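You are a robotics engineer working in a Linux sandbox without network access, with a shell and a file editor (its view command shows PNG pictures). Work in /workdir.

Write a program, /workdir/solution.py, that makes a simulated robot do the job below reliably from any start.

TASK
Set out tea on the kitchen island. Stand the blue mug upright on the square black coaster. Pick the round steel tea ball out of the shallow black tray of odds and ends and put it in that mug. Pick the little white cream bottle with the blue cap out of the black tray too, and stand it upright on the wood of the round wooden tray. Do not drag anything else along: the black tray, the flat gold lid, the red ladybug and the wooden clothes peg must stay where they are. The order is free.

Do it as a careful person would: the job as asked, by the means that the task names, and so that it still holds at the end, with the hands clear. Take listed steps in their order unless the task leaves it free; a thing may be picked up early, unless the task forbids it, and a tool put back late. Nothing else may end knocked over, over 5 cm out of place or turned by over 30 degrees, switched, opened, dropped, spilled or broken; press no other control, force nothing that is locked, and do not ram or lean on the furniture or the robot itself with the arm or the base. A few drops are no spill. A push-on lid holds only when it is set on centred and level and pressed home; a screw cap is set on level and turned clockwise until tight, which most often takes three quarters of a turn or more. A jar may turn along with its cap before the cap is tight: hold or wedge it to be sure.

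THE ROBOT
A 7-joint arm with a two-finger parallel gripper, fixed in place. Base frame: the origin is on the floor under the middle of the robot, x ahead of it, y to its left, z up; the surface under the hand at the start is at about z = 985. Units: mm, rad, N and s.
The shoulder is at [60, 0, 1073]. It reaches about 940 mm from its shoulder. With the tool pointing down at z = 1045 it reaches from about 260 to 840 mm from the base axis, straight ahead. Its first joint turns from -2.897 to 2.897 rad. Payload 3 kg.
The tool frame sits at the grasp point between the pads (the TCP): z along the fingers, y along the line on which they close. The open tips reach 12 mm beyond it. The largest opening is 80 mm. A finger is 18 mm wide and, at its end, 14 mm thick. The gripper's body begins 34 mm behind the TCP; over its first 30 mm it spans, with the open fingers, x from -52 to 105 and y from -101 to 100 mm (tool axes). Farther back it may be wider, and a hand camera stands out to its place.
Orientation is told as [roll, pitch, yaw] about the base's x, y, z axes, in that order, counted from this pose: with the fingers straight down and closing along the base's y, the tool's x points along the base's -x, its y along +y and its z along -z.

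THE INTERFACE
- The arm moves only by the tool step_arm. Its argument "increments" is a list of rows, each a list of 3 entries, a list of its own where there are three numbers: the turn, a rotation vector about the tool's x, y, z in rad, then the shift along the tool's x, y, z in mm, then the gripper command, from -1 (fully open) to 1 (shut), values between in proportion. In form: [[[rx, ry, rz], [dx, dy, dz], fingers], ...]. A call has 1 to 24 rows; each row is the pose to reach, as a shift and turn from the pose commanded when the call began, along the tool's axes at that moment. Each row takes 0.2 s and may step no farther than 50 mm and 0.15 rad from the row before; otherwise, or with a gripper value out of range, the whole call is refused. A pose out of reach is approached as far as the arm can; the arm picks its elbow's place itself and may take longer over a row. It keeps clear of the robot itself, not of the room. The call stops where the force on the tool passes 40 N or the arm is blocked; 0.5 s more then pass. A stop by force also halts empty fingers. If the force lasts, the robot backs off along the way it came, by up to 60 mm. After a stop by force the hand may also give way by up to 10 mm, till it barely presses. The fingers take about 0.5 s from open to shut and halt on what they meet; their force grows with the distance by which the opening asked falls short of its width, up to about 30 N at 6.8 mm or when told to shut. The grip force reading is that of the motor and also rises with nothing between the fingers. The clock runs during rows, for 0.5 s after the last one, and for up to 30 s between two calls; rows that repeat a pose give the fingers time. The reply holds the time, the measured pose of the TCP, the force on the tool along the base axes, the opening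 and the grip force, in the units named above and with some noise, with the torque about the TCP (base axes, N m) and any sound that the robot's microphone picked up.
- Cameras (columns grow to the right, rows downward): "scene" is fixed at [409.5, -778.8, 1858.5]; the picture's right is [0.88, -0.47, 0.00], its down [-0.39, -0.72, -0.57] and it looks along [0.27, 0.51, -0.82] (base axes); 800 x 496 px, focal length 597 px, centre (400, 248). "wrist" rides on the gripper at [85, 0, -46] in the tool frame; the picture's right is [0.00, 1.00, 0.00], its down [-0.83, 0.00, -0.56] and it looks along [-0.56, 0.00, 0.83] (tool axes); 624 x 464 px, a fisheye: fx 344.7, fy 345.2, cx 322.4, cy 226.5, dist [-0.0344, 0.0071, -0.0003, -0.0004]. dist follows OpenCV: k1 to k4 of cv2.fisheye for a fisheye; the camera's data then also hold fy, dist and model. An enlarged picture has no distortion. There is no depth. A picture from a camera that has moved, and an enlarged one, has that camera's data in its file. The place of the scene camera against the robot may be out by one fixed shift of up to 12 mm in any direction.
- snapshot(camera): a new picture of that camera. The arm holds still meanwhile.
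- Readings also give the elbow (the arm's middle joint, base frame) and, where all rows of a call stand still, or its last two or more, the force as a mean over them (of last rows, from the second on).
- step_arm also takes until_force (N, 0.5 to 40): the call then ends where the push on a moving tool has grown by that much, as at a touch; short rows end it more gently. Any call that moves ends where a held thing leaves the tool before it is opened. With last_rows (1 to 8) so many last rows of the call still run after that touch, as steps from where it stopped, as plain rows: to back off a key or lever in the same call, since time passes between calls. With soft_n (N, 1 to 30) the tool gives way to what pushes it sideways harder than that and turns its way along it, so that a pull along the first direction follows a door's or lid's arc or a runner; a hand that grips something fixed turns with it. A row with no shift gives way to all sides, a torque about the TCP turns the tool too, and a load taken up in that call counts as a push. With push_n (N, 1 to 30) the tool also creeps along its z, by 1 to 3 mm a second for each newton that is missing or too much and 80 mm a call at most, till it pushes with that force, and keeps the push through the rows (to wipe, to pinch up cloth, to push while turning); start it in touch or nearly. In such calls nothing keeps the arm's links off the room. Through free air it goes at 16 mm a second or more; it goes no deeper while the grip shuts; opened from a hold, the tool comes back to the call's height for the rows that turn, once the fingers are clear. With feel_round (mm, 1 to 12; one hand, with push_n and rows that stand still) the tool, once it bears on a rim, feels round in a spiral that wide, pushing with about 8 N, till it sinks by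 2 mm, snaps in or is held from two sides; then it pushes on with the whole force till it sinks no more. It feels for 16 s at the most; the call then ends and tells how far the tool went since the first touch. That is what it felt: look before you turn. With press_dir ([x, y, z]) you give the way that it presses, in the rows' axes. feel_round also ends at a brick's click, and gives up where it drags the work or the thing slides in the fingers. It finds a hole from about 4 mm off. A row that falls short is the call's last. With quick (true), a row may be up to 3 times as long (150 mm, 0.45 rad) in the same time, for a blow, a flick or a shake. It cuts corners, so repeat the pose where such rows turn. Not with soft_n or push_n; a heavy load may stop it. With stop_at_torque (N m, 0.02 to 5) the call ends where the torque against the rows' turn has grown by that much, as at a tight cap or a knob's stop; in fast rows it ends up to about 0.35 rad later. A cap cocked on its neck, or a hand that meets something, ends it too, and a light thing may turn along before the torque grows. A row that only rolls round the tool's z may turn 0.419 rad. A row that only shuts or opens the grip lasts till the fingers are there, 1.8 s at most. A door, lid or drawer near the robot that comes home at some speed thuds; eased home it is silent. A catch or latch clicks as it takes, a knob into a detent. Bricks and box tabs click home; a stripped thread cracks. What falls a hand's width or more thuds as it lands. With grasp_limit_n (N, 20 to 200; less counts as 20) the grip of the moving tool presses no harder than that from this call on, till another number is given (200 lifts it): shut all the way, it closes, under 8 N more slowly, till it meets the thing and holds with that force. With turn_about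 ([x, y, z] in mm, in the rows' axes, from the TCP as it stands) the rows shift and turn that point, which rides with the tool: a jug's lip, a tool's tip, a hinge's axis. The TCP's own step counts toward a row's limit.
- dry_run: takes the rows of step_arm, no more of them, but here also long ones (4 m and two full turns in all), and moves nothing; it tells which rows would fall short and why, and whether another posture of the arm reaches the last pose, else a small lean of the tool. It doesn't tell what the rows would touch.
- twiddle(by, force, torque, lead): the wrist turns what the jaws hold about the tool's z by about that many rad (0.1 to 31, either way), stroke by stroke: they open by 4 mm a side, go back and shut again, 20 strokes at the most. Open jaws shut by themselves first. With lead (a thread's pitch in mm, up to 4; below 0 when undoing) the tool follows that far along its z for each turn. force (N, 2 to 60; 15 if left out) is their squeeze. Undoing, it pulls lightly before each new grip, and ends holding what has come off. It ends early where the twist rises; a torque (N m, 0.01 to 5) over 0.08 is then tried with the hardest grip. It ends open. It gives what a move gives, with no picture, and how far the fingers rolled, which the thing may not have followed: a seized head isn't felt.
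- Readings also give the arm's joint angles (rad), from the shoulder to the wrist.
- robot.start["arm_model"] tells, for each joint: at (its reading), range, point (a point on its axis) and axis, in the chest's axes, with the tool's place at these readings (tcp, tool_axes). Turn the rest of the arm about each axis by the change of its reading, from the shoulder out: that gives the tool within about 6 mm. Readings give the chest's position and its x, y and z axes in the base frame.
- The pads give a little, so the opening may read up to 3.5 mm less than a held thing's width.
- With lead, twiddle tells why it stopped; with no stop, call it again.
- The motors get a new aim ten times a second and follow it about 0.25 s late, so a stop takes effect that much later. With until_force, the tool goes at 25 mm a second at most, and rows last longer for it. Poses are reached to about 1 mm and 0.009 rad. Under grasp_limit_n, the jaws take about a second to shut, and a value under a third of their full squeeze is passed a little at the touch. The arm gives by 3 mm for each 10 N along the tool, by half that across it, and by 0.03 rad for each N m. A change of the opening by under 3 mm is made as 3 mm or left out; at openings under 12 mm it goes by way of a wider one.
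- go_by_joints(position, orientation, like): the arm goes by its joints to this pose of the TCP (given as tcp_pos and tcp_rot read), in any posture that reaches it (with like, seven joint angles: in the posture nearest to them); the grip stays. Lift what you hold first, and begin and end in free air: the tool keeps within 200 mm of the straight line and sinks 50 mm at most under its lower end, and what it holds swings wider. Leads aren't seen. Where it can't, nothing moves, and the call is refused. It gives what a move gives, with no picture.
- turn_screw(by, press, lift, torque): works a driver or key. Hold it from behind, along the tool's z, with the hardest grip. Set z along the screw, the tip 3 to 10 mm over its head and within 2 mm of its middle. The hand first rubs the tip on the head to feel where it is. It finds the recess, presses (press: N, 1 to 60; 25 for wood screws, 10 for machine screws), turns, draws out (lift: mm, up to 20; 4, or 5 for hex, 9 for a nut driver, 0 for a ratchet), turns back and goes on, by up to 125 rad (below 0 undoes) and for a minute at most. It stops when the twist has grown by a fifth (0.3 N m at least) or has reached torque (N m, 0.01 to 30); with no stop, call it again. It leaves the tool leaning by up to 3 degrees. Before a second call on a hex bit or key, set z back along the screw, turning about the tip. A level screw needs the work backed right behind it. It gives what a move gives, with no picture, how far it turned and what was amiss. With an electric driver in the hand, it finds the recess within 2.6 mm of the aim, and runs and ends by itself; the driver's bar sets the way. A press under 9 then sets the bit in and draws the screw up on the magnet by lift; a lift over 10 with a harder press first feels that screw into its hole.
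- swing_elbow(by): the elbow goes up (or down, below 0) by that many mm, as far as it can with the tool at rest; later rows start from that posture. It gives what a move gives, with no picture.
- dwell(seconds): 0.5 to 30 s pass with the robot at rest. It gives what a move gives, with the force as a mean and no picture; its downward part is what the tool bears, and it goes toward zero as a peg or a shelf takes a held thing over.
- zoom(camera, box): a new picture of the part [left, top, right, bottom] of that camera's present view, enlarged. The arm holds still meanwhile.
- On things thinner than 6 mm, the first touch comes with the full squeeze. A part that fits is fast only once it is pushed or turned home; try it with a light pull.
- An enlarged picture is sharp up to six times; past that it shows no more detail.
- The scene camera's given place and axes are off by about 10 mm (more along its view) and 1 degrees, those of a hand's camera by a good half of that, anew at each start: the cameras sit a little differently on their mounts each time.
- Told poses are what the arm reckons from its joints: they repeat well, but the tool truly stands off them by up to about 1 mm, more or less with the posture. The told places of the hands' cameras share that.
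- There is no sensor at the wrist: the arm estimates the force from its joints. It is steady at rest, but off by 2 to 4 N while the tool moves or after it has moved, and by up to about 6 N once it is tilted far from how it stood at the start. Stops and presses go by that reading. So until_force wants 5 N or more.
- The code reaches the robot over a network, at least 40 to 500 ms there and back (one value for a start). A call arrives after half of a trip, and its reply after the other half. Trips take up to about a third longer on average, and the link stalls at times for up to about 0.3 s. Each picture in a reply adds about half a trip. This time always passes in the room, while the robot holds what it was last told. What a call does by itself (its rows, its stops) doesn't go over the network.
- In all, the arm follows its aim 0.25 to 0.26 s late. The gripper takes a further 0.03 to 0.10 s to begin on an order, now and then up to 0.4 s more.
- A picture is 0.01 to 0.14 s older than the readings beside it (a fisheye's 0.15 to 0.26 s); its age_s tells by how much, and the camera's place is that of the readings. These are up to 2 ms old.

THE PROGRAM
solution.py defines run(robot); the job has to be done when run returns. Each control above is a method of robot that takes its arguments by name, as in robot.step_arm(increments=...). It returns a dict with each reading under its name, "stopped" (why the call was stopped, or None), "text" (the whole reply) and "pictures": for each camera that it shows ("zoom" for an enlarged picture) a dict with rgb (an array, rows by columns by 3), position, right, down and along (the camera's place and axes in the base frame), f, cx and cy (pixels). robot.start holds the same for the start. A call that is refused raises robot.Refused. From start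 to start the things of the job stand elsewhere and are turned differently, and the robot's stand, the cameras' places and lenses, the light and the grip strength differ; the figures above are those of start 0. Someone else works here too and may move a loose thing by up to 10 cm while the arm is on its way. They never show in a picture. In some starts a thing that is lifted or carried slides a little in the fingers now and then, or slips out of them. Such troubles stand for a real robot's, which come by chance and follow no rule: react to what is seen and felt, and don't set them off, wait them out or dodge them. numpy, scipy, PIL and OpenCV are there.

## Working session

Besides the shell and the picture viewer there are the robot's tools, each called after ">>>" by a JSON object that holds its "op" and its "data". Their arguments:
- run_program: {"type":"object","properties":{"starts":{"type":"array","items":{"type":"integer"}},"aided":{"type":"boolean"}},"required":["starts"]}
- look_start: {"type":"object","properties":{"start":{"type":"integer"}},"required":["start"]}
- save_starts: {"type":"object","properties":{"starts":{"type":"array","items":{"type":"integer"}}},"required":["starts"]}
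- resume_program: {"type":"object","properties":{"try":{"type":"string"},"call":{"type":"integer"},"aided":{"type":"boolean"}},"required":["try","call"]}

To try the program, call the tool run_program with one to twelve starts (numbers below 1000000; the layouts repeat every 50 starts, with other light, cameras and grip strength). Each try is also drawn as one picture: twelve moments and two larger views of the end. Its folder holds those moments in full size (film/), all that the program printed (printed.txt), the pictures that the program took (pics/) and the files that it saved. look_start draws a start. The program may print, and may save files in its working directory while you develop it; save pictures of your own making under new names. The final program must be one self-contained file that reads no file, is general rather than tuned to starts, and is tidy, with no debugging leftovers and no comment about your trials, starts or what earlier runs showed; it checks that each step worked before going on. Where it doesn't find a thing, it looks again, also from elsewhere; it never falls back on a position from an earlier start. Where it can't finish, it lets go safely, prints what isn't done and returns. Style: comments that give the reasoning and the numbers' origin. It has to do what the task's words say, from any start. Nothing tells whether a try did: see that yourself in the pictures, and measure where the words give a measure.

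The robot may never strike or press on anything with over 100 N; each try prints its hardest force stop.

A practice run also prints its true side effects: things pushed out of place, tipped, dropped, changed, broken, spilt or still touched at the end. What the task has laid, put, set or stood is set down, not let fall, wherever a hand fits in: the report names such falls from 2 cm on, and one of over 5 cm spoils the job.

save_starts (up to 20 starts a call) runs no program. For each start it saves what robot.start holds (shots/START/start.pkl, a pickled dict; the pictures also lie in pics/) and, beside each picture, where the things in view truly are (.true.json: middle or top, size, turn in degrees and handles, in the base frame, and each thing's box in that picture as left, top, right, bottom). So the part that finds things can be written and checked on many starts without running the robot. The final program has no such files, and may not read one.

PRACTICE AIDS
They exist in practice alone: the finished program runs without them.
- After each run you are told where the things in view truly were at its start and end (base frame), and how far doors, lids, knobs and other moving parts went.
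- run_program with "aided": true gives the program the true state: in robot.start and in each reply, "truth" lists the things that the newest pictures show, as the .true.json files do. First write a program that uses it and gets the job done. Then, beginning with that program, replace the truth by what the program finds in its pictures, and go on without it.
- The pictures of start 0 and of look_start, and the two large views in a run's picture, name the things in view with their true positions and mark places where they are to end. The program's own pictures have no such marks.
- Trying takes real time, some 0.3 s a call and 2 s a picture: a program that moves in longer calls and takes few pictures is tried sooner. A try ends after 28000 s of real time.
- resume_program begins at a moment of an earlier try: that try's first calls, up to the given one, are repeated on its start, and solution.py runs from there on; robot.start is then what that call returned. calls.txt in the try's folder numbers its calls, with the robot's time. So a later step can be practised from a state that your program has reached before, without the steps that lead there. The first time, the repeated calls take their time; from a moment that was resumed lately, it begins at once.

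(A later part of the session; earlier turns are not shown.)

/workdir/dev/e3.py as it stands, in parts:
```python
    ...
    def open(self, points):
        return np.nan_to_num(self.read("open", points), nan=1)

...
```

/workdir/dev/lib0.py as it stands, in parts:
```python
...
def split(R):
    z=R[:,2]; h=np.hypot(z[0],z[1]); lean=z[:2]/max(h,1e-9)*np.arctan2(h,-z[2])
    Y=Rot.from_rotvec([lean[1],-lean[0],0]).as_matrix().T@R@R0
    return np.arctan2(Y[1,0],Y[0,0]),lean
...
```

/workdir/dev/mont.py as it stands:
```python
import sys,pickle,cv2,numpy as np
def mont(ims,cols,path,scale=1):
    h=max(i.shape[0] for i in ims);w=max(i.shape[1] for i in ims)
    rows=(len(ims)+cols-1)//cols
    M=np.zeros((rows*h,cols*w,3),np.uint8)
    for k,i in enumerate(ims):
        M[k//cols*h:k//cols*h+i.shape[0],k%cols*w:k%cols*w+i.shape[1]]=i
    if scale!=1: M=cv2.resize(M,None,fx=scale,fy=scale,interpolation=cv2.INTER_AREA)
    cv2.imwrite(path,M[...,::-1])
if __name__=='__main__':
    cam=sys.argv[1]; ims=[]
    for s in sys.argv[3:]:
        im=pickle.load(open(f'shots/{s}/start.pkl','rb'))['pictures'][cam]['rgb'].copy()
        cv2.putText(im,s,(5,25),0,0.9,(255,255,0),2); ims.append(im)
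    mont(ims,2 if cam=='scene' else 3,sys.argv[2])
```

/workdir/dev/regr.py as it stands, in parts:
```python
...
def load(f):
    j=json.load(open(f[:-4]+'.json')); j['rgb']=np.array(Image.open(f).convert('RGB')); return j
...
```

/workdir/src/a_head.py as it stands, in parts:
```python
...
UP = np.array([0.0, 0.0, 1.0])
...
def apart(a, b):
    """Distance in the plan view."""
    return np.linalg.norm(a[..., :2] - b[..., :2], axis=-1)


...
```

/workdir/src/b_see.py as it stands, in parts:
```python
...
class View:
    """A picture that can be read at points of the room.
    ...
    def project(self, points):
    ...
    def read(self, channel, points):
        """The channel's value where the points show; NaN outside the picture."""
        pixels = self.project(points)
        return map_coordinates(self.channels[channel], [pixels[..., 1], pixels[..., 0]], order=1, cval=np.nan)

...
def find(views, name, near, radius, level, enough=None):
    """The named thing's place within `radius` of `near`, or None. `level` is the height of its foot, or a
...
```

View /workdir/dev/m865b.png

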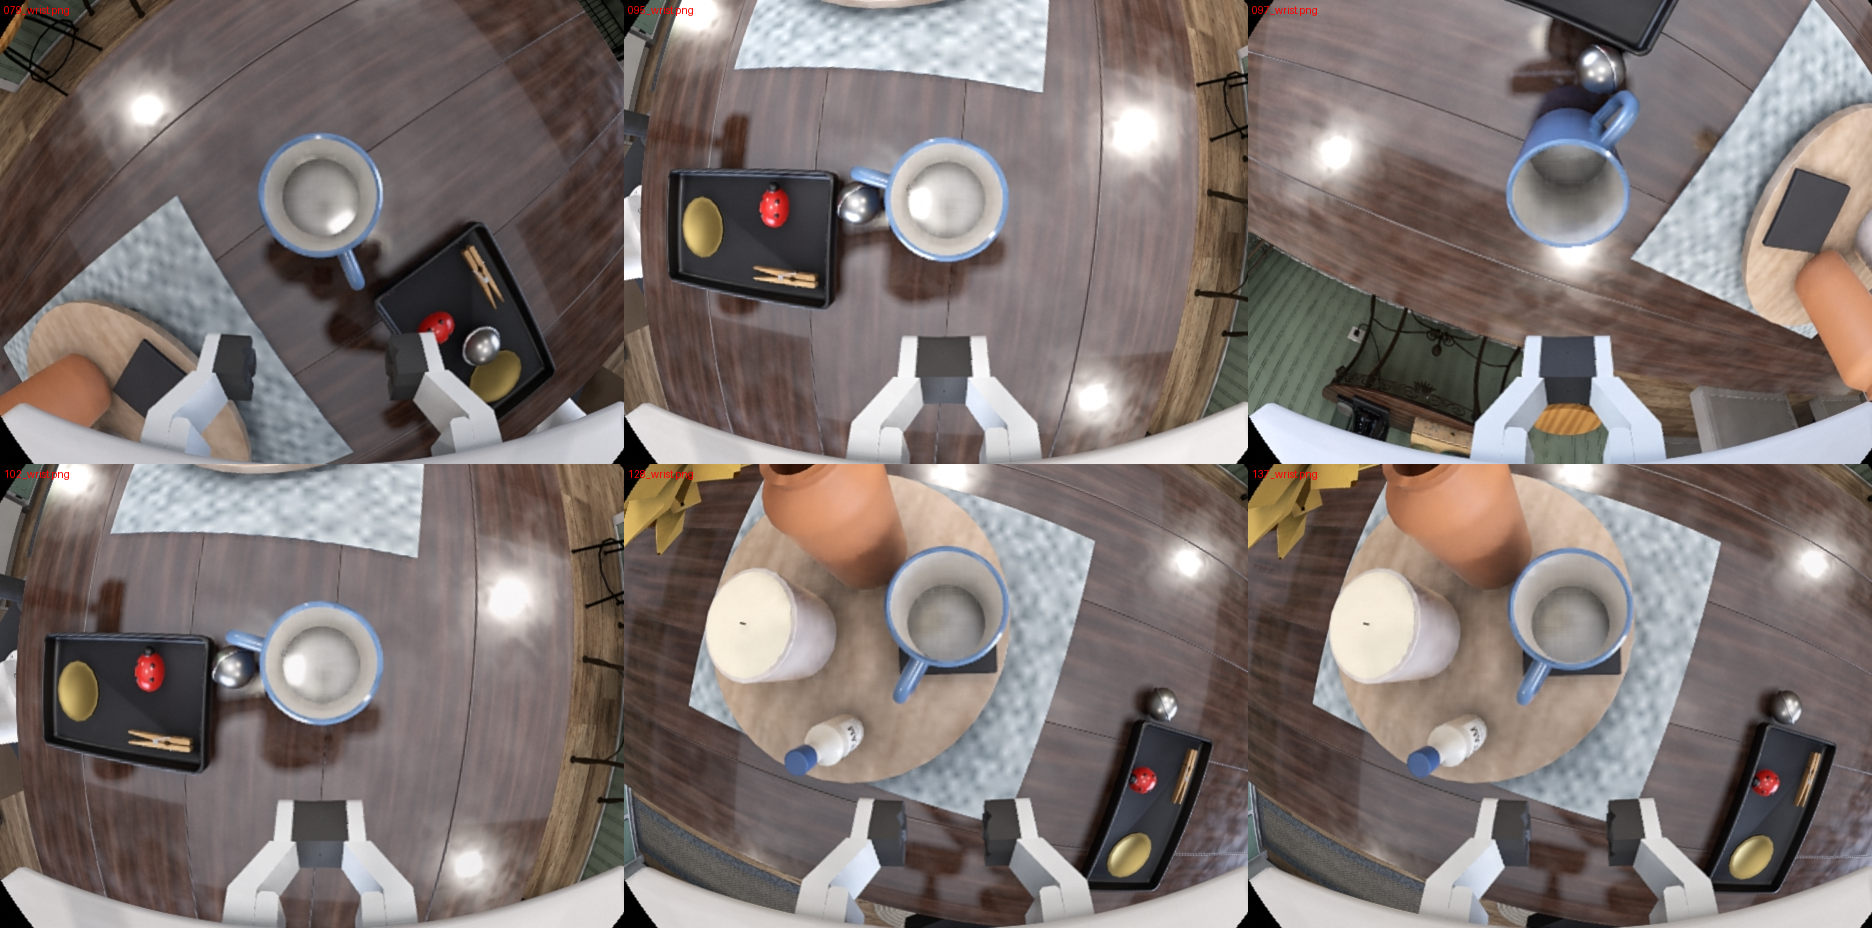

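```bash
cd /workdir; sed -n 1,345p src/b_see.py; ls dev | head -100
```

```text
# ---------------------------------------------------------------------------------------------- seeing

def colour_cast(rgb):
    """The camera's tint in log colour: the commonest near-grey among the brighter, unclipped pixels."""
    pixels = cv2.GaussianBlur(rgb, (0, 0), 1.5)[::2, ::2].reshape(-1, 3).astype(float)
    pixels = pixels[pixels.max(1) < 248]
    tints = np.log(pixels[pixels.mean(1) >= np.median(pixels.mean(1))] + 8)
    tints -= tints[:, 1:2]
    cast = np.zeros(3)
    for width in (0.1, 0.07, 0.05, 0.05):
        weights = np.exp(-0.5 * ((tints - cast) ** 2).sum(1) / width ** 2) + 1e-12
        cast = weights @ tints / weights.sum()
    return cast


class View:
    """A picture that can be read at points of the room.

    `mount` corrects the told place of the camera: a shift and a turn in the camera's own axes. All views of
    one camera share that array, so a calibration holds for earlier views too.
    """

    def __init__(self, picture, cast, mount):
        self.mount = mount
        self.told_eye = np.array(picture["position"], float)
        self.told_axes = np.array([picture[key] for key in ("right", "down", "along")], float)
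        self.focal = np.array([picture["f"], picture.get("fy", picture["f"])])
        self.centre = np.array([picture["cx"], picture["cy"]])
        self.fisheye = picture.get("dist")

        # Differences of log colours don't change with the brightness; the 8 quiets the grain in the dark.
        rgb = cv2.GaussianBlur(picture["rgb"].astype(np.float32), (0, 0), 0.7)
        logs = np.log(rgb + 8) - cast.astype(np.float32)
        r, g, b = np.moveaxis(logs, 2, 0)
        light = (r + g + b) / 3
        gold = np.clip(np.minimum(g - b, g - b - 2 * (r - g - 0.2)), 0, 1)
        self.channels = {
            "light": light,
            "dark": -light,
            "blue": np.clip(np.minimum(b - r, 3 * np.minimum(g - r + 0.02, b - g)), -0.05, 0.6),
            "red": np.clip(r - np.maximum(g, b) - 0.3, 0, 1),
            "gold": gold,
            "gold or glare": gold + 0.4 * light,
            "orange": np.clip(np.minimum(r - g, g - b), 0, 1),
            "tan": np.clip(r - b, 0, 0.3) + 0.5 * np.minimum(light - np.percentile(light, 85) + 0.25, 0),
            "white": light - 2 * np.abs(r - b - 0.08),
            "grey": np.clip((0.5 - np.ptp(logs, axis=2)) / 0.2, 0, 1),
            "in sight": np.ones_like(light),
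        }
        # The direction of edges, as cosine and sine of twice its angle, so that it is the same whichever side
        # is the brighter. The square root evens out the grain, which stays under a slope of 0.15 a pixel.
        even = np.sqrt(cv2.GaussianBlur(rgb, (0, 0), 0.7))
        dx, dy = cv2.Sobel(even, -1, 1, 0) / 8, cv2.Sobel(even, -1, 0, 1) / 8
        xx, yy, xy = [cv2.GaussianBlur(part.mean(2), (0, 0), 1.2) for part in (dx * dx, dy * dy, dx * dy)]
        self.channels["slope"] = np.sqrt(xx + yy)
        self.channels["edge cos"] = (xx - yy) / (xx + yy + 0.15 ** 2)
        self.channels["edge sin"] = 2 * xy / (xx + yy + 0.15 ** 2)

    @property
    def eye(self):
        return self.told_eye + self.mount[:3] @ self.told_axes

    @property
    def axes(self):
        return Rotation.from_rotvec(self.mount[3:]).as_matrix() @ self.told_axes

    def project(self, points):
        seen = (points - self.eye) @ self.axes.T
        if self.fisheye is None:
            scale = 1 / np.maximum(seen[..., 2], 1e-3)
        else:
            off_axis = np.hypot(seen[..., 0], seen[..., 1]) + 1e-9
            angle = np.minimum(np.arctan2(off_axis, seen[..., 2]), 1.5)
            scale = angle * np.polyval([*self.fisheye[::-1], 1], angle * angle) / off_axis
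        return seen[..., :2] * scale[..., None] * self.focal + self.centre

    def read(self, channel, points):
        """The channel's value where the points show; NaN outside the picture."""
        pixels = self.project(points)
        return map_coordinates(self.channels[channel], [pixels[..., 1], pixels[..., 0]], order=1, cval=np.nan)

    def shows(self, points):
        return np.isfinite(self.read("light", np.atleast_2d(points)))

    def hide(self, cylinders):
        """Mark what lies behind these upright cylinders (x, y, radius, bottom, top) as out of sight."""
        for x, y, radius, *ends in cylinders:
            rings = np.vstack([[x, y, z] + (radius + 3) * heading(circle(24)) for z in ends])
            cv2.fillConvexPoly(self.channels["in sight"], cv2.convexHull(self.project(rings).astype(np.int32)), 0)

    def in_sight(self, points):
        return np.nan_to_num(self.read("in sight", points), nan=1)

    def pixel_size(self, points):
        return np.linalg.norm(points - self.eye, axis=-1, keepdims=True) / self.focal[0]

    def step_down(self, channel, points, outward, gap):
        """By how much the channel falls across an outline, from `gap` inside it to `gap` outside."""
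        return np.nan_to_num(self.read(channel, points - gap * outward) - self.read(channel, points + gap * outward))

    def edge_across(self, points, outward):
        """1 where an edge runs along the outline, -1 where one crosses it, 0 where there is none."""
        x, y = np.moveaxis(unit(self.project(points + outward) - self.project(points)), -1, 0)
        cos, sin = self.read("edge cos", points), self.read("edge sin", points)
        return np.nan_to_num(cos * (x * x - y * y) + sin * 2 * x * y)


# An outline is a function of places and the eye. It gives points on the thing's silhouette and, for each, the
# direction out of the thing, square to the line of sight.

def prism(corners, normals, low, high):
    """An upright prism shows its lower edge on the side of the eye and its upper edge on the far side."""
    def outline(places, eye):
        x, y = heading(places[..., 3:]), heading(places[..., 3:] + np.pi / 2)
        points = places[..., None, :3] + corners[:, :1] * x + corners[:, 1:2] * y
        out = normals[:, :1] * x + normals[:, 1:2] * y
        points = points + np.where(dot(eye - points, out) > 0, low, high) * UP
        return points, unit(np.cross(np.cross(UP, out), eye - points))
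    return outline


def disc(radius, low, high, count, facing=1):
    return prism(radius * heading(circle(count)), facing * heading(circle(count)), low, high)


def slab(size, low, high, count):
    along, half = np.linspace(-0.4, 0.4, count), np.full(count, 0.5)     # short of the rounded corners
    corners = np.vstack([np.c_[along, half], np.c_[along, -half], np.c_[half, along], np.c_[-half, along]])
    return prism(corners * size, np.repeat([[0, 1], [0, -1], [1, 0], [-1, 0]], count, 0), low, high)


def flanks(radius, low, high, count):
    """The two lines along which the sight grazes an upright cylinder."""
    def outline(places, eye):
        to_eye = (eye - places[..., None, :3]) * [1, 1, 0]
        cos = radius / np.maximum(np.linalg.norm(to_eye, axis=-1, keepdims=True), radius)
        sin = np.repeat([1, -1], count)[:, None] * np.sqrt(1 - cos * cos)
        out = cos * unit(to_eye) + sin * unit(np.cross(UP, to_eye))
        heights = np.where(cos < 1, np.tile(np.linspace(low, high, count), 2)[:, None], high)
        return places[..., None, :3] + radius * out + heights * UP, out
    return outline


def sphere(radius, height, count):
    def outline(places, eye):
        centre = places[..., None, :3] + height * UP
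        to_eye = unit(eye - centre)
        side = unit(np.cross([1, 0, 0], to_eye))
        out = np.cos(circle(count))[:, None] * side + np.sin(circle(count))[:, None] * np.cross(to_eye, side)
        return centre + radius * out, out
    return outline


def joined(*parts):
    def outline(places, eye):
        points, outward = zip(*[part(places, eye) for part in parts])
        return np.concatenate(points, -2), np.concatenate(outward, -2)
    return outline


# How a thing looks: its outline; the channel that marks it and the step in it that counts as a full edge; how
# far to either side of the outline that is read; the height to aim at; the share of a perfect match that counts
# as found, about midway between the thing and clutter; the turn after which it looks the same (0 if round);
# and what must show beside the outline (channel, value, how far inside it; outside if below 0).
Look = namedtuple("Look", "outline channel contrast gap height enough period fills", defaults=(0, ()))
Sight = namedtuple("Sight", "score place")
LOOKS = {
    # The inner edge of the blue rim against the white inside is the one line that shows from every side.
    "mug": Look(disc(36.7, 93, 93, 32, facing=-1), "blue", 0.15, 1.7, 92, 0.6),
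    "bottle": Look(joined(disc(8.5, 107.7, 126.2, 16), flanks(8.5, 111, 122, 3)), "blue", 0.2, 2, 115, 0.65),
    # Polished steel has no colour of its own, so the ball is told by the direction of its edge, and from a lamp's
    # glint by the detail that it mirrors. Its measures lie between those of the flange level and on edge.
    "ball": Look(sphere(19.5, 19, 32), None, None, 1.5, 19, 0.42, fills=[("grey", 1, 10), ("slope", 0.3, 10)]),
    "flange": Look(disc(21.7, 21.7, 21.7, 24), "light", 0.45, 1.5, 20, 0.65, fills=[("grey", 1, 8)]),
    "lid": Look(disc(34.8, 3.8, 5, 32), "gold or glare", 0.25, 4, 4, 0.65, fills=[("gold", 0.15, 12), ("grey", 1, -8)]),
    "ladybug": Look(sphere(15, 4, 24), "red", 0.25, 4, 4, 0.6),
    "peg": Look(slab(PEG_SIZE, 3, 9, 8), "gold", 0.2, 3.5, 9, 0.55, period=np.pi),
    "tray": Look(slab(TRAY_SIZE, 22, 25, 10), "dark", 0.3, 4, 25, 0.35, period=np.pi),
    "coaster": Look(slab(COASTER_SIDE, 3.5, 7.7, 8), "dark", 0.5, 4, 8, 0.7, period=np.pi / 2),
    "wood": Look(disc(WOOD_RADIUS, 17, 31, 48), "tan", 0.12, 8, 31, 0.4),
    "vase": Look(joined(flanks(40, 25, 145, 9), disc(37, 3, 160, 8)), "orange", 0.12, 8, 90, 0.65,
                 fills=[("orange", 0.2, 25)]),
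    "candle": Look(joined(flanks(45, 20, 85, 5), disc(44, 3, 94, 16)), "white", 0.15, 6, 50, 0.7),
}


def match(view, look, places):
    """How well the picture fits the thing at each of the places: 1 if its whole outline shows.

    What is known to be hidden doesn't count against it, as long as some two fifths of the outline are left.
    """
    points, outward = look.outline(places, view.eye)
    if look.channel is None:
        fits = view.edge_across(points, outward)
    else:
        gap = np.maximum(look.gap, 1.1 * view.pixel_size(places[..., None, :3]))
        fits = np.clip(view.step_down(look.channel, points, outward, gap) / look.contrast, -0.5, 1)
    in_sight = view.in_sight(points)
    fit = (fits * in_sight).mean(-1) / np.maximum(in_sight.mean(-1), 0.42)
    for channel, value, depth in look.fills:
        inside = view.read(channel, points[..., ::3, :] - depth * outward[..., ::3, :])
        fit = fit * np.nan_to_num(np.minimum(inside / value, 1), nan=1).mean(-1)
    return fit


def edges(view, look, place, reach):
    """The outline, how far outside of it the picture's edge lies at each point, and how clear that edge is."""
    points, outward = look.outline(place, view.eye)
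    pixel = view.pixel_size(points).mean()
    span = max(reach * look.gap, 2.5 * pixel)
    offsets, gap = np.linspace(-span, span, 25), max(pixel, span / 5)
    steps = view.step_down(look.channel, points[:, None] + offsets[:, None] * outward[:, None], outward[:, None], gap)
    top = steps.max(1)
    near_top = np.abs(offsets - offsets[steps.argmax(1), None]) <= 2 * gap
    peak = np.maximum(steps - 0.7 * top[:, None], 0) * near_top + 1e-12
    clarity = np.clip(top / look.contrast - 0.2, 0, 1) * view.in_sight(points)
    return points, outward, peak @ offsets / peak.sum(1), clarity


def robust_fit(equations, stiffness, rest=0.0):
    """Least squares over (rows, values, weights) that lets go of outliers; `stiffness` draws it toward `rest`."""
    rows, values, clarity = [np.concatenate(part) for part in zip(*equations)]
    weights = clarity
    for _ in range(8):
        solution = np.linalg.solve(rows.T @ (rows * weights[:, None]) + np.diag(stiffness),
                                   rows.T @ (weights * values) + stiffness * rest)
        misfit = np.abs(values - rows @ solution)
        weights = clarity / (1 + (misfit / max(2.5 * np.median(misfit), 0.2)) ** 2) ** 2
    return solution


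def plateau(values, fits):
    """The middle of the values that fit about as well as the best."""
    return np.average(values, 0, np.exp(20 * (fits - fits.max())))


def sharpen(views, look, place):
    """Bring a place from the search grid to a fraction of a pixel."""
    place = place.copy()
    if look.channel is None:
        near = around(place, 4, 0.5)
        return plateau(near, np.mean([match(view, look, near) for view in views], 0))
    for reach in (2, 1.2, 1):
        equations = []
        for view in views:
            points, outward, offset, clarity = edges(view, look, place, reach)
            turning = np.cross(points - place[:3], outward)[:, 2] * (look.period > 0)
            equations.append((np.c_[outward[:, :2], turning], offset, clarity))
        place[[0, 1, 3]] += robust_fit(equations, np.full(3, 0.05))
    return place


def find(views, name, near, radius, level, enough=None):
    """The named thing's place within `radius` of `near`, or None. `level` is the height of its foot, or a
    function that gives it for points [x, y]."""
    look = LOOKS[name]
    points = patch(near, radius, 1.2 * look.gap)
    points = np.c_[points, level(points) if callable(level) else np.full(len(points), level)]
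    points = points[np.any([view.shows(points + look.height * UP) for view in views], 0)]
    if not len(points):
        return None
    turns = np.arange(0, look.period, np.radians(5)) if look.period else [0.0]
    places = np.c_[np.repeat(points, len(turns), 0), np.tile(turns, len(points))]
    batches = np.array_split(places, len(places) // 2000 + 1)
    best = places[np.concatenate([sum(match(view, look, batch) for view in views) for batch in batches]).argmax()]
    views = [view for view in views if view.shows(best[:3] + look.height * UP)[0]]
    place = sharpen(views, look, best)
    score = max(match(view, look, place) for view in views)     # other things may hide it in some views
    return place if score >= (enough or look.enough) else None


def clearest(views, name, near, radius, level):
    """The match and the place in the one view that shows the thing best, for views that don't agree as yet."""
    places = [(view, find([view], name, near, radius, level)) for view in views]
    sights = [Sight(match(view, LOOKS[name], place), place) for view, place in places if place is not None]
    return max(sights, key=lambda sight: sight.score, default=Sight(0, None))


def calibrate(views, places):
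    """Find how the hand camera really sits on its mount, and correct the views and the rough `places`.

    Things of known height must show at one place from all sides. The task gives the mount's error as some
    5 mm, more along the view, and half a degree; that is the prior.
    """
    mount, count = views[0].mount, 2 * len(places)
    stiffness = np.r_[0.3 / np.array([4, 4, 9, 0.008, 0.008, 0.008]) ** 2, np.full(count, 1e-4)]
    for radius in (40, 12, 5):
        equations = []
        for index, (name, place) in enumerate(places.items()):
            for view in views:
                seen = find([view], name, place, radius, place[2])
                if seen is not None:
                    points, outward, offset, clarity = edges(view, LOOKS[name], seen, 1)
                    rows = np.c_[-outward @ view.axes.T, np.cross(points - view.eye, outward) @ view.axes.T,
                                 np.zeros((len(points), count))]
                    rows[:, 6 + 2 * index:8 + 2 * index] = outward[:, :2]
                    equations.append((rows, offset + outward @ (seen - place)[:3], clarity))
        if len(equations) < 5:      # two numbers a sighting, against the mount's six and two things' places
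            raise Trouble("too few things in sight to calibrate the hand camera")
        change = robust_fit(equations, stiffness, np.r_[-mount, np.zeros(count)])
        mount += change[:6]
        for place, shift in zip(places.values(), change[6:].reshape(-1, 2)):
            place[:2] += shift


def handle_direction(views, mug):
    """Where the handle points, or None if it doesn't show. Only sight lines that miss the mug's body count."""
    angles = circle(120)
    points = mug[:3] + HANDLE[:, :1] * heading(angles)[:, None] + HANDLE[:, 1:] * UP
    votes = np.zeros(len(angles))
    for view in views:
        beside = np.ones(points.shape[:2], bool)
        for z in mug[2] + np.linspace(0, MUG_HEIGHT, 12):
            crossing = view.eye + (points - view.eye) * (z - view.eye[2]) / (points[..., 2:] - view.eye[2])
            beside &= apart(crossing, mug) > MUG_RADIUS + 3
        blue = np.clip(view.read("blue", points) / 0.12 - 1, -1, 1)
        votes += (np.nan_to_num(blue) * beside).sum(1)
    votes = sum(np.roll(votes, shift) for shift in (-1, 0, 1)) / 3       # the handle is some 9 degrees wide
    return angles[votes.argmax()] if votes.max() >= 2 else None


def holds_ball(view, mug):
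    """In its own shadow the ball's outline is weak, but it fills the mug's plain floor with detail: the mean
    slope there is 0.19 or more with it, and 0.13 at the most, from glare, without it."""
    floor = patch(mug, 24, 1)
    return view.read("slope", np.c_[floor, np.full(len(floor), mug[2] + MUG_FLOOR)]).mean() > 0.16


def sag(view, bottle):
    """How far below its reckoned place the bottle hangs in the fingers."""
    drops = np.arange(-4, 32)
    return plateau(drops, match(view, LOOKS["bottle"], bottle - drops[:, None] * np.r_[UP, 0]))


def drift(before, after):
    """By how many pixels the held mug's outline has moved between two pictures; four are about a millimetre."""
    outlines = []
    for view in (before, after):
        blue = cv2.GaussianBlur(view.channels["blue"], (0, 0), 2)
        mug = (blue > np.percentile(blue, 97) / 2).astype(np.uint8)
        outlines.append(cv2.morphologyEx(mug, cv2.MORPH_GRADIENT, np.ones((2, 2), np.uint8)))
    return np.median(cv2.distanceTransform(1 - outlines[1], cv2.DIST_L2, 3)[outlines[0] > 0])


aided0.py
b734.png
ballF.pkl
ballgrid.py
ballplan.py
balls2.pkl
brief.sh
check051.png
colors.py
data.py
driftdata.py
e1.py
e2.py
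e3.py
e4.py
e5.py
ed.py
geo.py
held43.png
inmug.pkl
layouts.pkl
lib0.py
m1.png
m2.png
m3.png
m850.png
m859.png
m865.png
m865b.png
m883.png
mast_mosaic.png
mont.py
mounts.pkl
pairs.pkl
peg.py
plan0.py
regr.py
rimdata.py
rimrows.npy
rims.pkl
rimtest.py
sagdata.pkl
sagdata2.pkl
sh.py
show.py
sim.py
solution_v10.py
solution_v11.py
solution_v7.py
solution_v8.py
solution_v9.py
st47.py
summ.py
t_b.py
t_ball.py
t_ball2.py
t_ball3.py
t_ball4.py
t_bsag.py
t_busy.py
t_cal.py
t_cal2.py
t_co.py
t_co2.py
t_crop.py
t_dims.py
t_first.py
t_hop.py
t_in.py
t_in2.py
t_lean.py
t_loss.py
t_mv.py
t_plan.py
t_q.py
t_q2.py
t_q3.py
t_sag.py
t_sag2.py
t_sag3.py
t_sag4.py
t_sag5.py
t_scores.py
t_tray.py
t_vis.py
vis0.py
vis1.py
x1_old.py
```

```bash
cd /workdir; sed -n 280,415p src/d_job.py; cat build.sh; cat src/z_dev.py; cat runs/053_start865/pics/095_wrist.json
```

```text
            if not (unsure := [name for name in levels if sights[name].score < 0.76]):
                break
        if missing := [name for name in levels if sights[name].place is None]:
            raise Trouble(f"not to be seen: {', '.join(missing)}")
        self.at.update({name: sight.place for name, sight in sights.items()})

    def survey_black_tray(self):
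        """Look at it from four sides, calibrate the hand camera on its things, and measure the tray.

        The tray is known to be round the lid, so its best match counts even if it is poor, as before calibration.
        """
        ahead = bearing(self.middle("lid"))
        views = [self.look_at(self.middle("lid"), 340, ahead - np.pi / 2)]
        lid = find(views, "lid", self.at["lid"], 120, TRAY_FLOOR, 0.5)
        tray = None if lid is None else find(views, "tray", lid, 100, ISLAND, 0.15)
        if tray is None:
            raise Trouble("the black tray is not where it seemed to be")
        for quarter, slant in enumerate((0.4, 0.1, 0.4)):
            views.append(self.look_at(tray[:3] + 50 * UP, 250, ahead + quarter * np.pi / 2, slant))
        marks = {"lid": lid,
                 "bottle": clearest(views, "bottle", tray, 130, TRAY_FLOOR).place,
                 "flange": clearest(views, "flange", tray, 110, TRAY_FLOOR).place,
                 "mug": clearest(views, "mug", self.at["mug"], 80, ISLAND).place}
        marks = {name: place for name, place in marks.items() if place is not None}
        calibrate(views, marks)
        if not self.note(views, "tray", lid, 100, ISLAND):
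            raise Trouble("the black tray is not to be seen")
        for name in ("ladybug", "peg"):
            self.note(views, name, self.at["tray"], 100, TRAY_FLOOR)
        middle = np.r_[self.at["tray"][:2], TRAY_FLOOR, 0]      # where to begin looking for what was missed so far
        self.at.update(lid=lid, bottle=marks.get("bottle", middle), ball=marks.get("flange", middle.copy()))

    def survey_wooden_tray(self):
        """Measure the wooden tray and what is on it, adding views from other sides until all has been seen.

        The first view is from far and low, as the hand may not come near the flowers before the vase is known,
        and from above they hide it.
        """
        views, yaw = [], None
        for _ in range(7):
            if self.vase_doubt:
                views.append(self.look_at(self.middle("vase"), 430, yaw, 0.9, but=["vase"]))
            else:
                views.append(self.look_at(self.at.get("wood", self.at["vase"])[:3] + 40 * UP, 340, yaw, 0.45))
            yaw = self.arm.pose[5] + 1.3
            if not self.note(views, "vase", self.at["vase"], 40 + self.vase_doubt, WOOD):
                if len(views) == 3:
                    break
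                continue
            self.vase_doubt = 0.0
            if not self.note(views, "wood", self.at["vase"], WOOD_RADIUS - 30, ISLAND):
                continue
            self.note(views, "candle", self.at["wood"], WOOD_RADIUS - 30, WOOD)
            self.note(views[-1:], "coaster", self.at["wood"], WOOD_RADIUS + 100, self.level)
            if len(views) >= 3 and {"candle", "coaster"} <= self.at.keys():
                return
        if missing := {"wood", "coaster"} - self.at.keys():
            raise Trouble(f"not to be seen: {', '.join(sorted(missing))}")

    def survey(self):
        pictures = self.robot.start["pictures"].values()
        for tries_left in (2, 1, 0):
            try:
                self.arm.leave_mast()
                self.find_roughly(pictures)
                self.survey_black_tray()
                self.survey_wooden_tray()
                self.locate_mug()
                return
            except Trouble as trouble:
                if not tries_left:
                    raise
                print(f"Surveying again: {trouble}")
                self.at, self.vase_doubt, pictures = {}, 90.0, []
                with suppress(Trouble):
                    self.rise(FLOWER_TOP + 60)

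    # Taking and leaving.

    def take_hold(self, name, grip, widths, load):
        """From just above `grip`: reach down, shut the fingers, and check the width that they hold."""
        opening = self.arm.opening
        if self.arm.feel(grip, 8) and np.linalg.norm((self.arm.pose - grip)[:3]) > 4:
            raise Trouble(f"the fingers met something on their way to the {name}")
        if not widths[0] < self.arm.grip(0) < widths[1]:
            self.arm.grip(opening)
            raise Trouble(f"the fingers did not close on the {name}")
        self.held, self.load, self.origin = name, in_hand(load, grip), (grip, opening)

    def lift(self, height):
        self.arm.move(shifted(self.origin[0], height * UP), step=12)
        self.check_hold()

    def check_hold(self):
        if self.arm.width < 2:
            raise Trouble(f"the {self.held} slipped out of the fingers")

    def check_slide(self, leeway):
        """Feel how low the held thing hangs, as a mere settling in the pads can look like a slide in a picture.

        A thing that has slid once would not outlast another slide, so it is let go, to be taken anew.
        """
        raised, (grip, opening) = self.arm.pose, self.origin
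        self.touch_down(grip)
        if self.arm.pose[2] - grip[2] > leeway:
            trouble = Trouble(f"the {self.held} has slid in the fingers")
            self.note_load()
            self.let_go(opening)
            raise trouble
        self.arm.move(raised, step=12)
        self.check_hold()

    def touch_down(self, pose):
        """Lower the held thing until it stands, which is above the pose if it has slid in the fingers."""
        self.check_hold()
        if not self.arm.feel(shifted(pose, -14 * UP), 7 if self.held == "mug" else 5):
            raise Trouble(f"nothing bears the {self.held} here")

    def let_go(self, opening):
        self.arm.grip(opening)
        self.held, self.load = None, NOTHING
        self.arm.move(backed_off(self.arm.pose), step=15)

    def rise(self, z):
        """Go up to that height, drawing the arm in as far as its reach calls for."""
        if z > self.arm.pose[2]:
            inward = unit((SHOULDER - self.arm.pose[:3]) * [1, 1, 0])
            above = shifted(self.arm.pose, (z - self.arm.pose[2]) * UP)
            poses = np.array([shifted(above, back * inward) for back in range(0, 200, 10)])
            self.arm.move(poses[np.argmax(arm_shape(poses)[2] > 4)], step=20)

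    def recover(self):
        """After trouble: put back what is still held, note where a lost thing fell, and get the hand clear."""
        if self.held and self.arm.grip(0) > 2:
            grip, opening = self.origin
            with suppress(Trouble):         # with no way back, it is set down right here
#!/bin/sh
cd /workdir/src; cat a_head.py b_see.py c_move.py d_job.py $@ > ../solution.py; python -m pyflakes ../solution.py 2>/dev/null; python -c "import ast;ast.parse(open('/workdir/solution.py').read())"; wc -l ../solution.py


_run = run
def run(robot):
    import sys, pickle, time, traceback, inspect
    sys.stdout = open("out.txt", "w", buffering=1)
    log = []; T = {}; moves = []
    N = {'mug':'mug','slate coaster':'coaster','tea ball':'ball','miniature bottle':'bottle','canning lid':'lid','ladybug magnet':'ladybug','black drip tray':'tray','wooden turntable tray':'wood','orange vase':'vase','jar candle':'candle','clothes peg':'peg'}
    def upd(r):
        for o in r.get('truth') or []:
            n = N.get(o['name'])
            if not n: continue
            y = np.radians(o['yaw']); c = np.array(o['centre'][:2], float)
            if n == 'mug': c -= 19.5*np.array([np.cos(y), np.sin(y)])
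            q = np.r_[c, o['centre'][2]-20 if n == 'ball' else o['foot_top_z'][0], y, o['tilt']]
            if n in T and np.linalg.norm(q[:3]-T[n][:3]) > 4: print('   ~', n, (q-T[n])[:3].round(), 'z', q[2], 'tilt', o['tilt'])
            T[n] = q
    upd(robot.start)
    class R:
        Refused = robot.Refused; start = robot.start
        def __getattr__(s, k): return getattr(robot, k)
        def snapshot(s, camera):
            r = robot.snapshot(camera=camera); upd(r)
            tag = '<'.join(f.function for f in inspect.stack()[2:5])
            log.append((tag, r['pictures'][camera], dict(T), J[0].mount.copy(), np.median(J[0].casts, 0), {k: v.copy() for k, v in J[0].at.items()}))
            print('#%d' % (len(log)-1), tag, J[0].arm.pose[:3].round(), np.degrees(J[0].arm.pose[3:]).round(), 't', J[0].arm.readings['time_s'])
            return r
        def go_by_joints(s, **k):
            q = J[0].arm.readings['joint angles']
            try: r = robot.go_by_joints(**k)
            except robot.Refused as e: print('UNTWIST refused', q, e); raise
            print('UNTWIST', q, '->', r['joint angles'], r['tcp_pos'], r['stopped']); return r
        def step_arm(s, **k):
            p0 = J[0].arm.pose.copy(); r = robot.step_arm(**k); moves.append((p0, k, {a: b for a, b in r.items() if a not in ('pictures', 'truth')}))
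            if 'short' in r['text'] or 'reach' in r['text']: print('    TEXT', r['text'][:900].replace('\n', ' | '))
            if r['stopped'] or not np.any([i[1] for i in k['increments']]): print('    arm', r['tcp_pos'], 'w', r['gripper_width'], 'F', r['ft_force'], (r['stopped'] or '')[:60])
            return r
    J = []; init = Job.__init__
    def init2(s, r): J.append(s); init(s, r)
    Job.__init__ = init2
    keep = {k: getattr(Job, k) for k in ('take_hold', 'lift', 'touch_down')}; G = {}
    def rel(s, tag):
        if not robot.start.get('truth'): return
        r = robot.snapshot(camera='wrist'); n = s.held
        o = [o for o in r['truth'] if N.get(o['name']) == n]
        log.append((tag, r['pictures']['wrist'], dict(T), s.mount.copy(), np.median(s.casts, 0), {k: v.copy() for k, v in s.at.items()}))
        if not o: print('REL #%d' % (len(log)-1), n, tag, 'unseen', s.arm.width); return
        d = (np.array(o[0]['centre']) - s.arm.pose[:3]) @ tool_axes(s.arm.pose)
        print('REL #%d' % (len(log)-1), n, tag, 'lean %.0f w %.1f' % (-np.degrees(s.arm.pose[4]), s.arm.width), (d - G['d']).round(), 'tilt', o[0]['tilt'])
    def pu(s, name, grip, *a):
        if name in T:
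            c = T[name][:3] + {'mug': 46, 'bottle': 62.5, 'ball': 20}[name] * UP + (name == 'mug') * 19.5 * heading(T[name][3]); G['d'] = (c - grip[:3]) @ tool_axes(grip)
        keep['take_hold'](s, name, grip, *a)
    def lf(s, h): keep['lift'](s, h); rel(s, 'lifted')
    def sd(s, *a): rel(s, 'hover'); keep['touch_down'](s, *a); print('TOUCH', s.held, '%.1f' % (s.arm.pose[2] - a[0][2]))
    Job.take_hold, Job.lift, Job.touch_down = pu, lf, sd
    _find = find
    def find2(views, name, around, radius, level, enough=None):
        if 'calibrate' in [f.function for f in inspect.stack(0)[1:3]] or 'survey_black_tray' in [f.function for f in inspect.stack(0)[2:4]]: return _find(views, name, around, radius, level, enough)
        q = _find(views, name, around, radius, level, -9)
        if q is None: print('    find', name, 'not in view'); return None
        sc = max([match(v, LOOKS[name], q) for v in views if v.shows(q[:3]+LOOKS[name].height*UP)[0]] or [0]); ok = sc >= (enough or LOOKS[name].enough)
        print('    find', name, '%.2f' % sc, 'err %s' % (q-T[name][:4])[:3].round(1) if name in T else q[:3].round(), '' if ok else 'NO')
        return q if ok else None
    globals()['find'] = find2
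    _hd = handle_direction
    def hd(v, m):
        h = _hd(v, m); print('    handle', h if h is None or 'mug' not in T else np.degrees(wrap(h-T['mug'][3])).round()); return h
    globals()['handle_direction'] = hd
    _drift = drift
    def dr(a, b):
        x = _drift(a, b); print('DRIFT %.1f' % x); return x
    globals()['drift'] = dr
    _sag = sag
    def sg(a, b):
        x = _sag(a, b); print('SAG %.1f' % x); return x
    globals()['sag'] = sg
    t0 = time.process_time()
    try: globals().get('experiment', _run)(R())
    except Exception: traceback.print_exc(file=sys.stdout)
    finally:
        Job.__init__ = init; [setattr(Job, k, v) for k, v in keep.items()]; globals().update(find=_find, handle_direction=_hd, drift=_drift, sag=_sag)
    print('cpu', round(time.process_time()-t0), 'mount', J[0].mount.round(3)); pickle.dump(log, open('log.pkl', 'wb')); pickle.dump(moves, open('moves.pkl', 'wb'))
{"position": [435.0, 569.8, 1286.9], "right": [0.6432, 0.7657, -0.0033], "down": [0.7636, -0.6411, 0.0769], "along": [0.0567, -0.0521, -0.9971], "f": 344.7, "cx": 322.4, "cy": 226.5, "fy": 345.2, "dist": [-0.0344, 0.0071, -0.0003, -0.0004], "model": "fisheye", "age_s": 0.244}
```

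```bash
cd /workdir; cat dev/t_in.py; echo ------; cat dev/t_in2.py; echo -----; cat dev/lib0.py | head -40; ls runs | wc -l; ls runs/*/log.pkl | wc -l; nproc; free -g; sed -n 1,80p src/a_head.py
```

```text
import sys,glob,re; sys.argv=['x']
exec(open('sim.py').read().split("class FakeArm")[0])
from mont import mont
ims=[];D=[]
for d in sorted(glob.glob('/workdir/runs/01[1589]_*')):
    log=pickle.load(open(d+'/log.pkl','rb')); seen=set()
    for i,(tag,pic,T,mount,cast,at) in enumerate(log):
        if ('locate<locate_mug' in tag or 'look_at<ball_is_in' in tag) and 'mug' in T and T['mug'][4]<3 and 'ball' in T:
            v=View(pic,cast,mount); m=T['mug'][:4]; 
            if apart(v.eye,m)>60: continue
            inside=apart(T['ball'],m)<30 and T['ball'][2]<m[2]+15
            key=(inside,m[2]>1000)
            D.append((d[-11:],i,inside,pic,cast,mount,m,T['ball']))
            if key in seen: continue
            seen.add(key)
            if not d.split('/')[-1].startswith('019'): continue
            c=v.project(m[:3]+50*UP).astype(int); im=cv2.getRectSubPix(pic['rgb'],(170,170),tuple(map(float,c)))
            cv2.putText(im,d[-2:]+'#%d'%i,(2,12),0,.45,(255,255,0),1); ims.append(im)
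print(len(D),sum(x[2] for x in D)); pickle.dump(D,open('inmug.pkl','wb')); mont(ims,9,'m1.png')
------
import sys,glob,re; sys.argv=['x']
exec(open('sim.py').read().split("class FakeArm")[0])
D=pickle.load(open('inmug.pkl','rb'))
def one(x):
    n,i,inside,pic,cast,mount,m,b=x; v=View(pic,cast,mount); out=[]
    m=find([v],'mug',m,10,m[2],-1)
    rgb=cv2.GaussianBlur(pic['rgb'].astype(np.float32),(0,0),.7); even=np.sqrt(cv2.GaussianBlur(rgb,(0,0),.7))
    dx,dy=cv2.Sobel(even,-1,1,0)/8,cv2.Sobel(even,-1,0,1)/8
    xx,yy,xy=[cv2.GaussianBlur(p.mean(2),(0,0),1.2) for p in(dx*dx,dy*dy,dx*dy)]
    P=patch(m,17,1.5); P=np.c_[P,np.full(len(P),m[2]+6),np.zeros(len(P))]
    for k in(.15,.1,.07):
        v.channels['edge cos']=(xx-yy)/(xx+yy+k*k); v.channels['edge sin']=2*xy/(xx+yy+k*k)
        out.append(match(v,LOOKS['ball'],P).max())
    v.channels['g']=np.sqrt(xx+yy); Q=patch(m,24,1); Q=np.c_[Q,np.full(len(Q),m[2]+6)]; g=v.read('g',Q); out+=[np.nanmean(g),np.nanmean(g>.1)]
    return out
from multiprocessing import Pool
with Pool() as p: S=np.array(p.map(one,D))
I=np.array([x[2] for x in D])
for c in range(S.shape[1]): print(c,'empty top',np.sort(S[~I,c])[-5:].round(2),'ball low',np.sort(S[I,c])[:8].round(2))
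-----
import numpy as np, pickle
from scipy.spatial.transform import Rotation as Rot
R0=np.diag([-1.,1,-1])
def rot_of(rpy): return Rot.from_euler('xyz',rpy).as_matrix()@R0
def tool(yaw,lean=(0,0)):
    # lean: horizontal vector toward which the fingers point, length = angle
    return Rot.from_rotvec([lean[1],-lean[0],0]).as_matrix()@Rot.from_rotvec([0,0,yaw]).as_matrix()@R0
def split(R):
    z=R[:,2]; h=np.hypot(z[0],z[1]); lean=z[:2]/max(h,1e-9)*np.arctan2(h,-z[2])
    Y=Rot.from_rotvec([lean[1],-lean[0],0]).as_matrix().T@R@R0
    return np.arctan2(Y[1,0],Y[0,0]),lean
def unwrap(yaw,p):
    az=np.arctan2(p[1],p[0]-60); return az+0.785+(yaw-az-0.785+np.pi)%(2*np.pi)-np.pi
class A:
    def __init__(s,robot):
        s.r=robot; s.last=robot.start; s.g=-1; s.log=[]
    def pose(s): return np.array(s.last['tcp_pos'],float),rot_of(s.last['tcp_rot'])
    def go(s,p,R=None,g=None,step=40,hold=1,fix=0,**kw):
        p0,Ra=s.pose(); R=Ra if R is None else R; p=np.array(p,float)
        if g is not None: s.g=g
        y0,l0=split(Ra); y1,l1=split(R); y0=unwrap(y0,p0); y1=unwrap(y1,p)
        n=int(max(1,np.ceil(np.linalg.norm(p-p0)/step),np.ceil((abs(y1-y0)+np.linalg.norm(l1-l0))/0.13)))
        m=min(n,20); rows=[]
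        for k in range(1,m+1):
            t=k/n; Rk=tool(y0+(y1-y0)*t,l0+(l1-l0)*t)
            rows.append([Rot.from_matrix(Ra.T@Rk).as_rotvec().tolist(),(Ra.T@(p-p0)*t).tolist(),float(s.g)])
        if m==n: rows+=[rows[-1]]*hold
        s.last=s.r.step_arm(increments=rows,**kw)
        if m<n and not s.last['stopped']: return s.go(p,R,g,step,hold,fix,**kw)
        if fix and not s.last['stopped']: return s.go(p,R,g,step,hold,fix-1)
        return s.last
    def keep(s,tag,rep): s.log.append((tag,rep)); return rep
    def save(s): pickle.dump(s.log,open('log.pkl','wb'))
    def tell(s,t=''):
        l=s.last; print(t,l['time_s'],l['tcp_pos'],l['tcp_rot'],'F',l['ft_force'],'T',l['wrist_torque'],'w',l['gripper_width'],l['finger_force'],l['stopped'],'q',l['joint angles'],flush=True)
def truth(rep): return {o['name']:o for o in rep['truth']}
def pin(pic,P):
    d=np.array(P)-pic['position']; z=d@pic['along']
    return np.array([pic['cx']+pic['f']*(d@pic['right'])/z,pic['cy']+pic['f']*(d@pic['down'])/z])
def box(pic,P,half):
273
180
2
               total        used        free      shared  buff/cache   available
Mem:               3           0           3           0           0           3
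Swap:              0           0           0
"""Set out tea: the bottle onto the wooden tray, the tea ball into the mug, the mug onto the coaster.

The bottle goes first, because it stands in the hand's way over the ball. The ball goes in while the mug is
still on the island, because the flowers hang over the coaster. Things are found by fitting their outlines to
the pictures, and each is looked at again just before it is touched and after it has been left.

Units are mm, rad and N, in the base frame.
A place is [x, y, z of the thing's foot, turn]. A pose of the tool is [x, y, z, roll, pitch, yaw].
"""
from collections import namedtuple
from contextlib import suppress
from itertools import chain

import cv2
import numpy as np
from scipy.ndimage import map_coordinates
from scipy.spatial.transform import Rotation

# The island's height is given with the task; the other measures are those of the things themselves.
ISLAND = 985.0
TRAY_FLOOR, TRAY_RIM = ISLAND + 4, ISLAND + 25
TRAY_SIZE = np.array([213.0, 122.0])        # along the inner edge of the rim
WOOD, WOOD_RADIUS = ISLAND + 31, 165.0
COASTER_SIDE, COASTER_THICKNESS = 90.0, 8.0
MUG_RADIUS, MUG_HEIGHT, MUG_FLOOR = 40.0, 92.0, 6.0
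HANDLE = np.array([(52, 77), (62, 77), (70, 69), (73, 52), (70, 35), (60, 27)], float)  # (out from axis, up)
BOTTLE_RADIUS, BOTTLE_HEIGHT = 17.0, 125.0
BALL_RADIUS = 20.0
PEG_SIZE = np.array([72.0, 11.0])

UP = np.array([0.0, 0.0, 1.0])


class Trouble(Exception):
    """A step did not go as planned; the job looks again and starts that step anew."""


class Stuck(Trouble):
    """A step has no way, or its thing is not to be seen: it has to wait till the other steps are done."""


def unit(v):
    return v / np.maximum(np.linalg.norm(v, axis=-1, keepdims=True), 1e-9)


def dot(a, b):
    return (a * b).sum(-1, keepdims=True)


def wrap(angle):
    return (angle + np.pi) % (2 * np.pi) - np.pi


def heading(angle):
    return np.stack([np.cos(angle), np.sin(angle), np.zeros_like(angle)], -1)


def circle(count):
    return np.arange(count) * 2 * np.pi / count


def apart(a, b):
    """Distance in the plan view."""
    return np.linalg.norm(a[..., :2] - b[..., :2], axis=-1)


def combinations(*choices):
    return [grid.ravel() for grid in np.meshgrid(*choices, indexing="ij")]


def patch(centre, radius, step):
    """Grid points [x, y] that fill a circle."""
    ticks = step * np.arange(-int(radius / step), int(radius / step) + 1)
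    points = np.stack(combinations(ticks, ticks), 1)
    return centre[:2] + points[np.hypot(*points.T) <= radius]


def around(place, radius, step):
    """Copies of a place or pose, moved to the points of a patch round it."""
    points = patch(place, radius, step)
```

```bash
cd /workdir/dev; head -20 sim.py; cat mont.py; cat > t_in3.py <<'E'
import sys,glob,re,json; sys.argv=['x']
exec(open('sim.py').read().split("class FakeArm")[0])
from PIL import Image
def gather(d):
    out=[]
    try: log=pickle.load(open(d+'/log.pkl','rb'))
    except Exception: return out
    seen_ball=False
    for i,e in enumerate(log):
        if len(e)<6: return out
        tag,pic,T,mount,cast,at=e
        if 'put_ball_in' in tag or 'drop_ball' in tag: seen_ball=True
        if ('locate<locate_mug' in tag or 'look_at<ball_is_in' in tag or 'look_at<locate<mug_is_set' in tag) and 'mug' in at and 'dist' in pic:
            v=View(pic,cast,mount)
            m=find([v],'mug',at['mug'],25,at['mug'][2])
            if m is None: continue
            lab=None
            if 'mug' in T and 'ball' in T: lab=int(apart(T['ball'],T['mug'])<30 and T['ball'][2]<T['mug'][2]+15)
            if not seen_ball and i>10 and int(d.split('/')[-1][:3])>=20: lab=0 if lab is None else lab
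            c=v.project(m[:3]+50*UP); x0,y0=int(c[0])-100,int(c[1])-100
            if x0<0 or y0<0 or x0+200>624 or y0+200>464: continue
            p=dict(pic); p['rgb']=pic['rgb'][y0:y0+200,x0:x0+200].copy(); p['cx']-=x0; p['cy']-=y0
            out.append((d.split('/')[-1],i,tag,lab,p,cast,mount,m))
    return out
from multiprocessing import Pool
with Pool(2) as p: D=sum(p.map(gather,sorted(glob.glob('/workdir/runs/0*')),1),[])
print(len(D),[sum(x[3]==k for x in D) for k in (0,1,None)])
pickle.dump(D,open('inmug3.pkl','wb'))
E
time python3 t_in3.py
```

```text
"""Kinematic dry test of the planning on true / synthetic layouts."""
import sys,pickle,time,numpy as np
src=''.join(open(f'/workdir/src/{f}.py').read() for f in('a_head','b_see','c_move','d_job'))
exec(src)
L=pickle.load(open('/workdir/dev/layouts.pkl','rb'))
def rot(a): return np.array([[np.cos(a),-np.sin(a)],[np.sin(a),np.cos(a)]])
def complete(T):
    T={k:v.copy() for k,v in T.items()}; w=T['wood']
    T['vase']=np.r_[w[:2]+rot(w[3])@[70,-5],WOOD,0]; T['candle']=np.r_[w[:2]+rot(w[3])@[-30,40],WOOD,0]
    for n,z in(('wood',ISLAND),('tray',ISLAND),('mug',ISLAND),('coaster',WOOD),('bottle',TRAY_FLOOR),('ball',TRAY_FLOOR)): T[n][2]=z
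    return T
def synth(seed):
    g=np.random.default_rng(seed); side=g.choice(3)
    while True:
        T=complete(L[int(g.choice([0,1,2,3,8,9]))]); a=T['wood'][3]+np.radians(4); w=T['wood'][:2].copy()
        for k in T:
            if k!='tcp': T[k][:2]=rot(-a)@(T[k][:2]-w); T[k][3]-=a
        T['mug']=np.r_[g.uniform(-30,330),g.uniform(-620,-290),ISLAND,g.uniform(-3.14,3.14)]
        base,face=[((g.uniform(-790,-507),g.uniform(-600,-100)),0),((g.uniform(-350,350),g.uniform(-950,-840)),90),((g.uniform(600,780),g.uniform(-600,-100)),180)][side]
        f=np.radians(face+g.choice([-45,0,45]))
import sys,pickle,cv2,numpy as np
def mont(ims,cols,path,scale=1):
    h=max(i.shape[0] for i in ims);w=max(i.shape[1] for i in ims)
    rows=(len(ims)+cols-1)//cols
    M=np.zeros((rows*h,cols*w,3),np.uint8)
    for k,i in enumerate(ims):
        M[k//cols*h:k//cols*h+i.shape[0],k%cols*w:k%cols*w+i.shape[1]]=i
    if scale!=1: M=cv2.resize(M,None,fx=scale,fy=scale,interpolation=cv2.INTER_AREA)
    cv2.imwrite(path,M[...,::-1])
if __name__=='__main__':
    cam=sys.argv[1]; ims=[]
    for s in sys.argv[3:]:
        im=pickle.load(open(f'shots/{s}/start.pkl','rb'))['pictures'][cam]['rgb'].copy()
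        cv2.putText(im,s,(5,25),0,0.9,(255,255,0),2); ims.append(im)
    mont(ims,2 if cam=='scene' else 3,sys.argv[2])
1122 [391, 731, 0]
real	0m49.468s
user	1m25.591s
sys	0m9.203s
```

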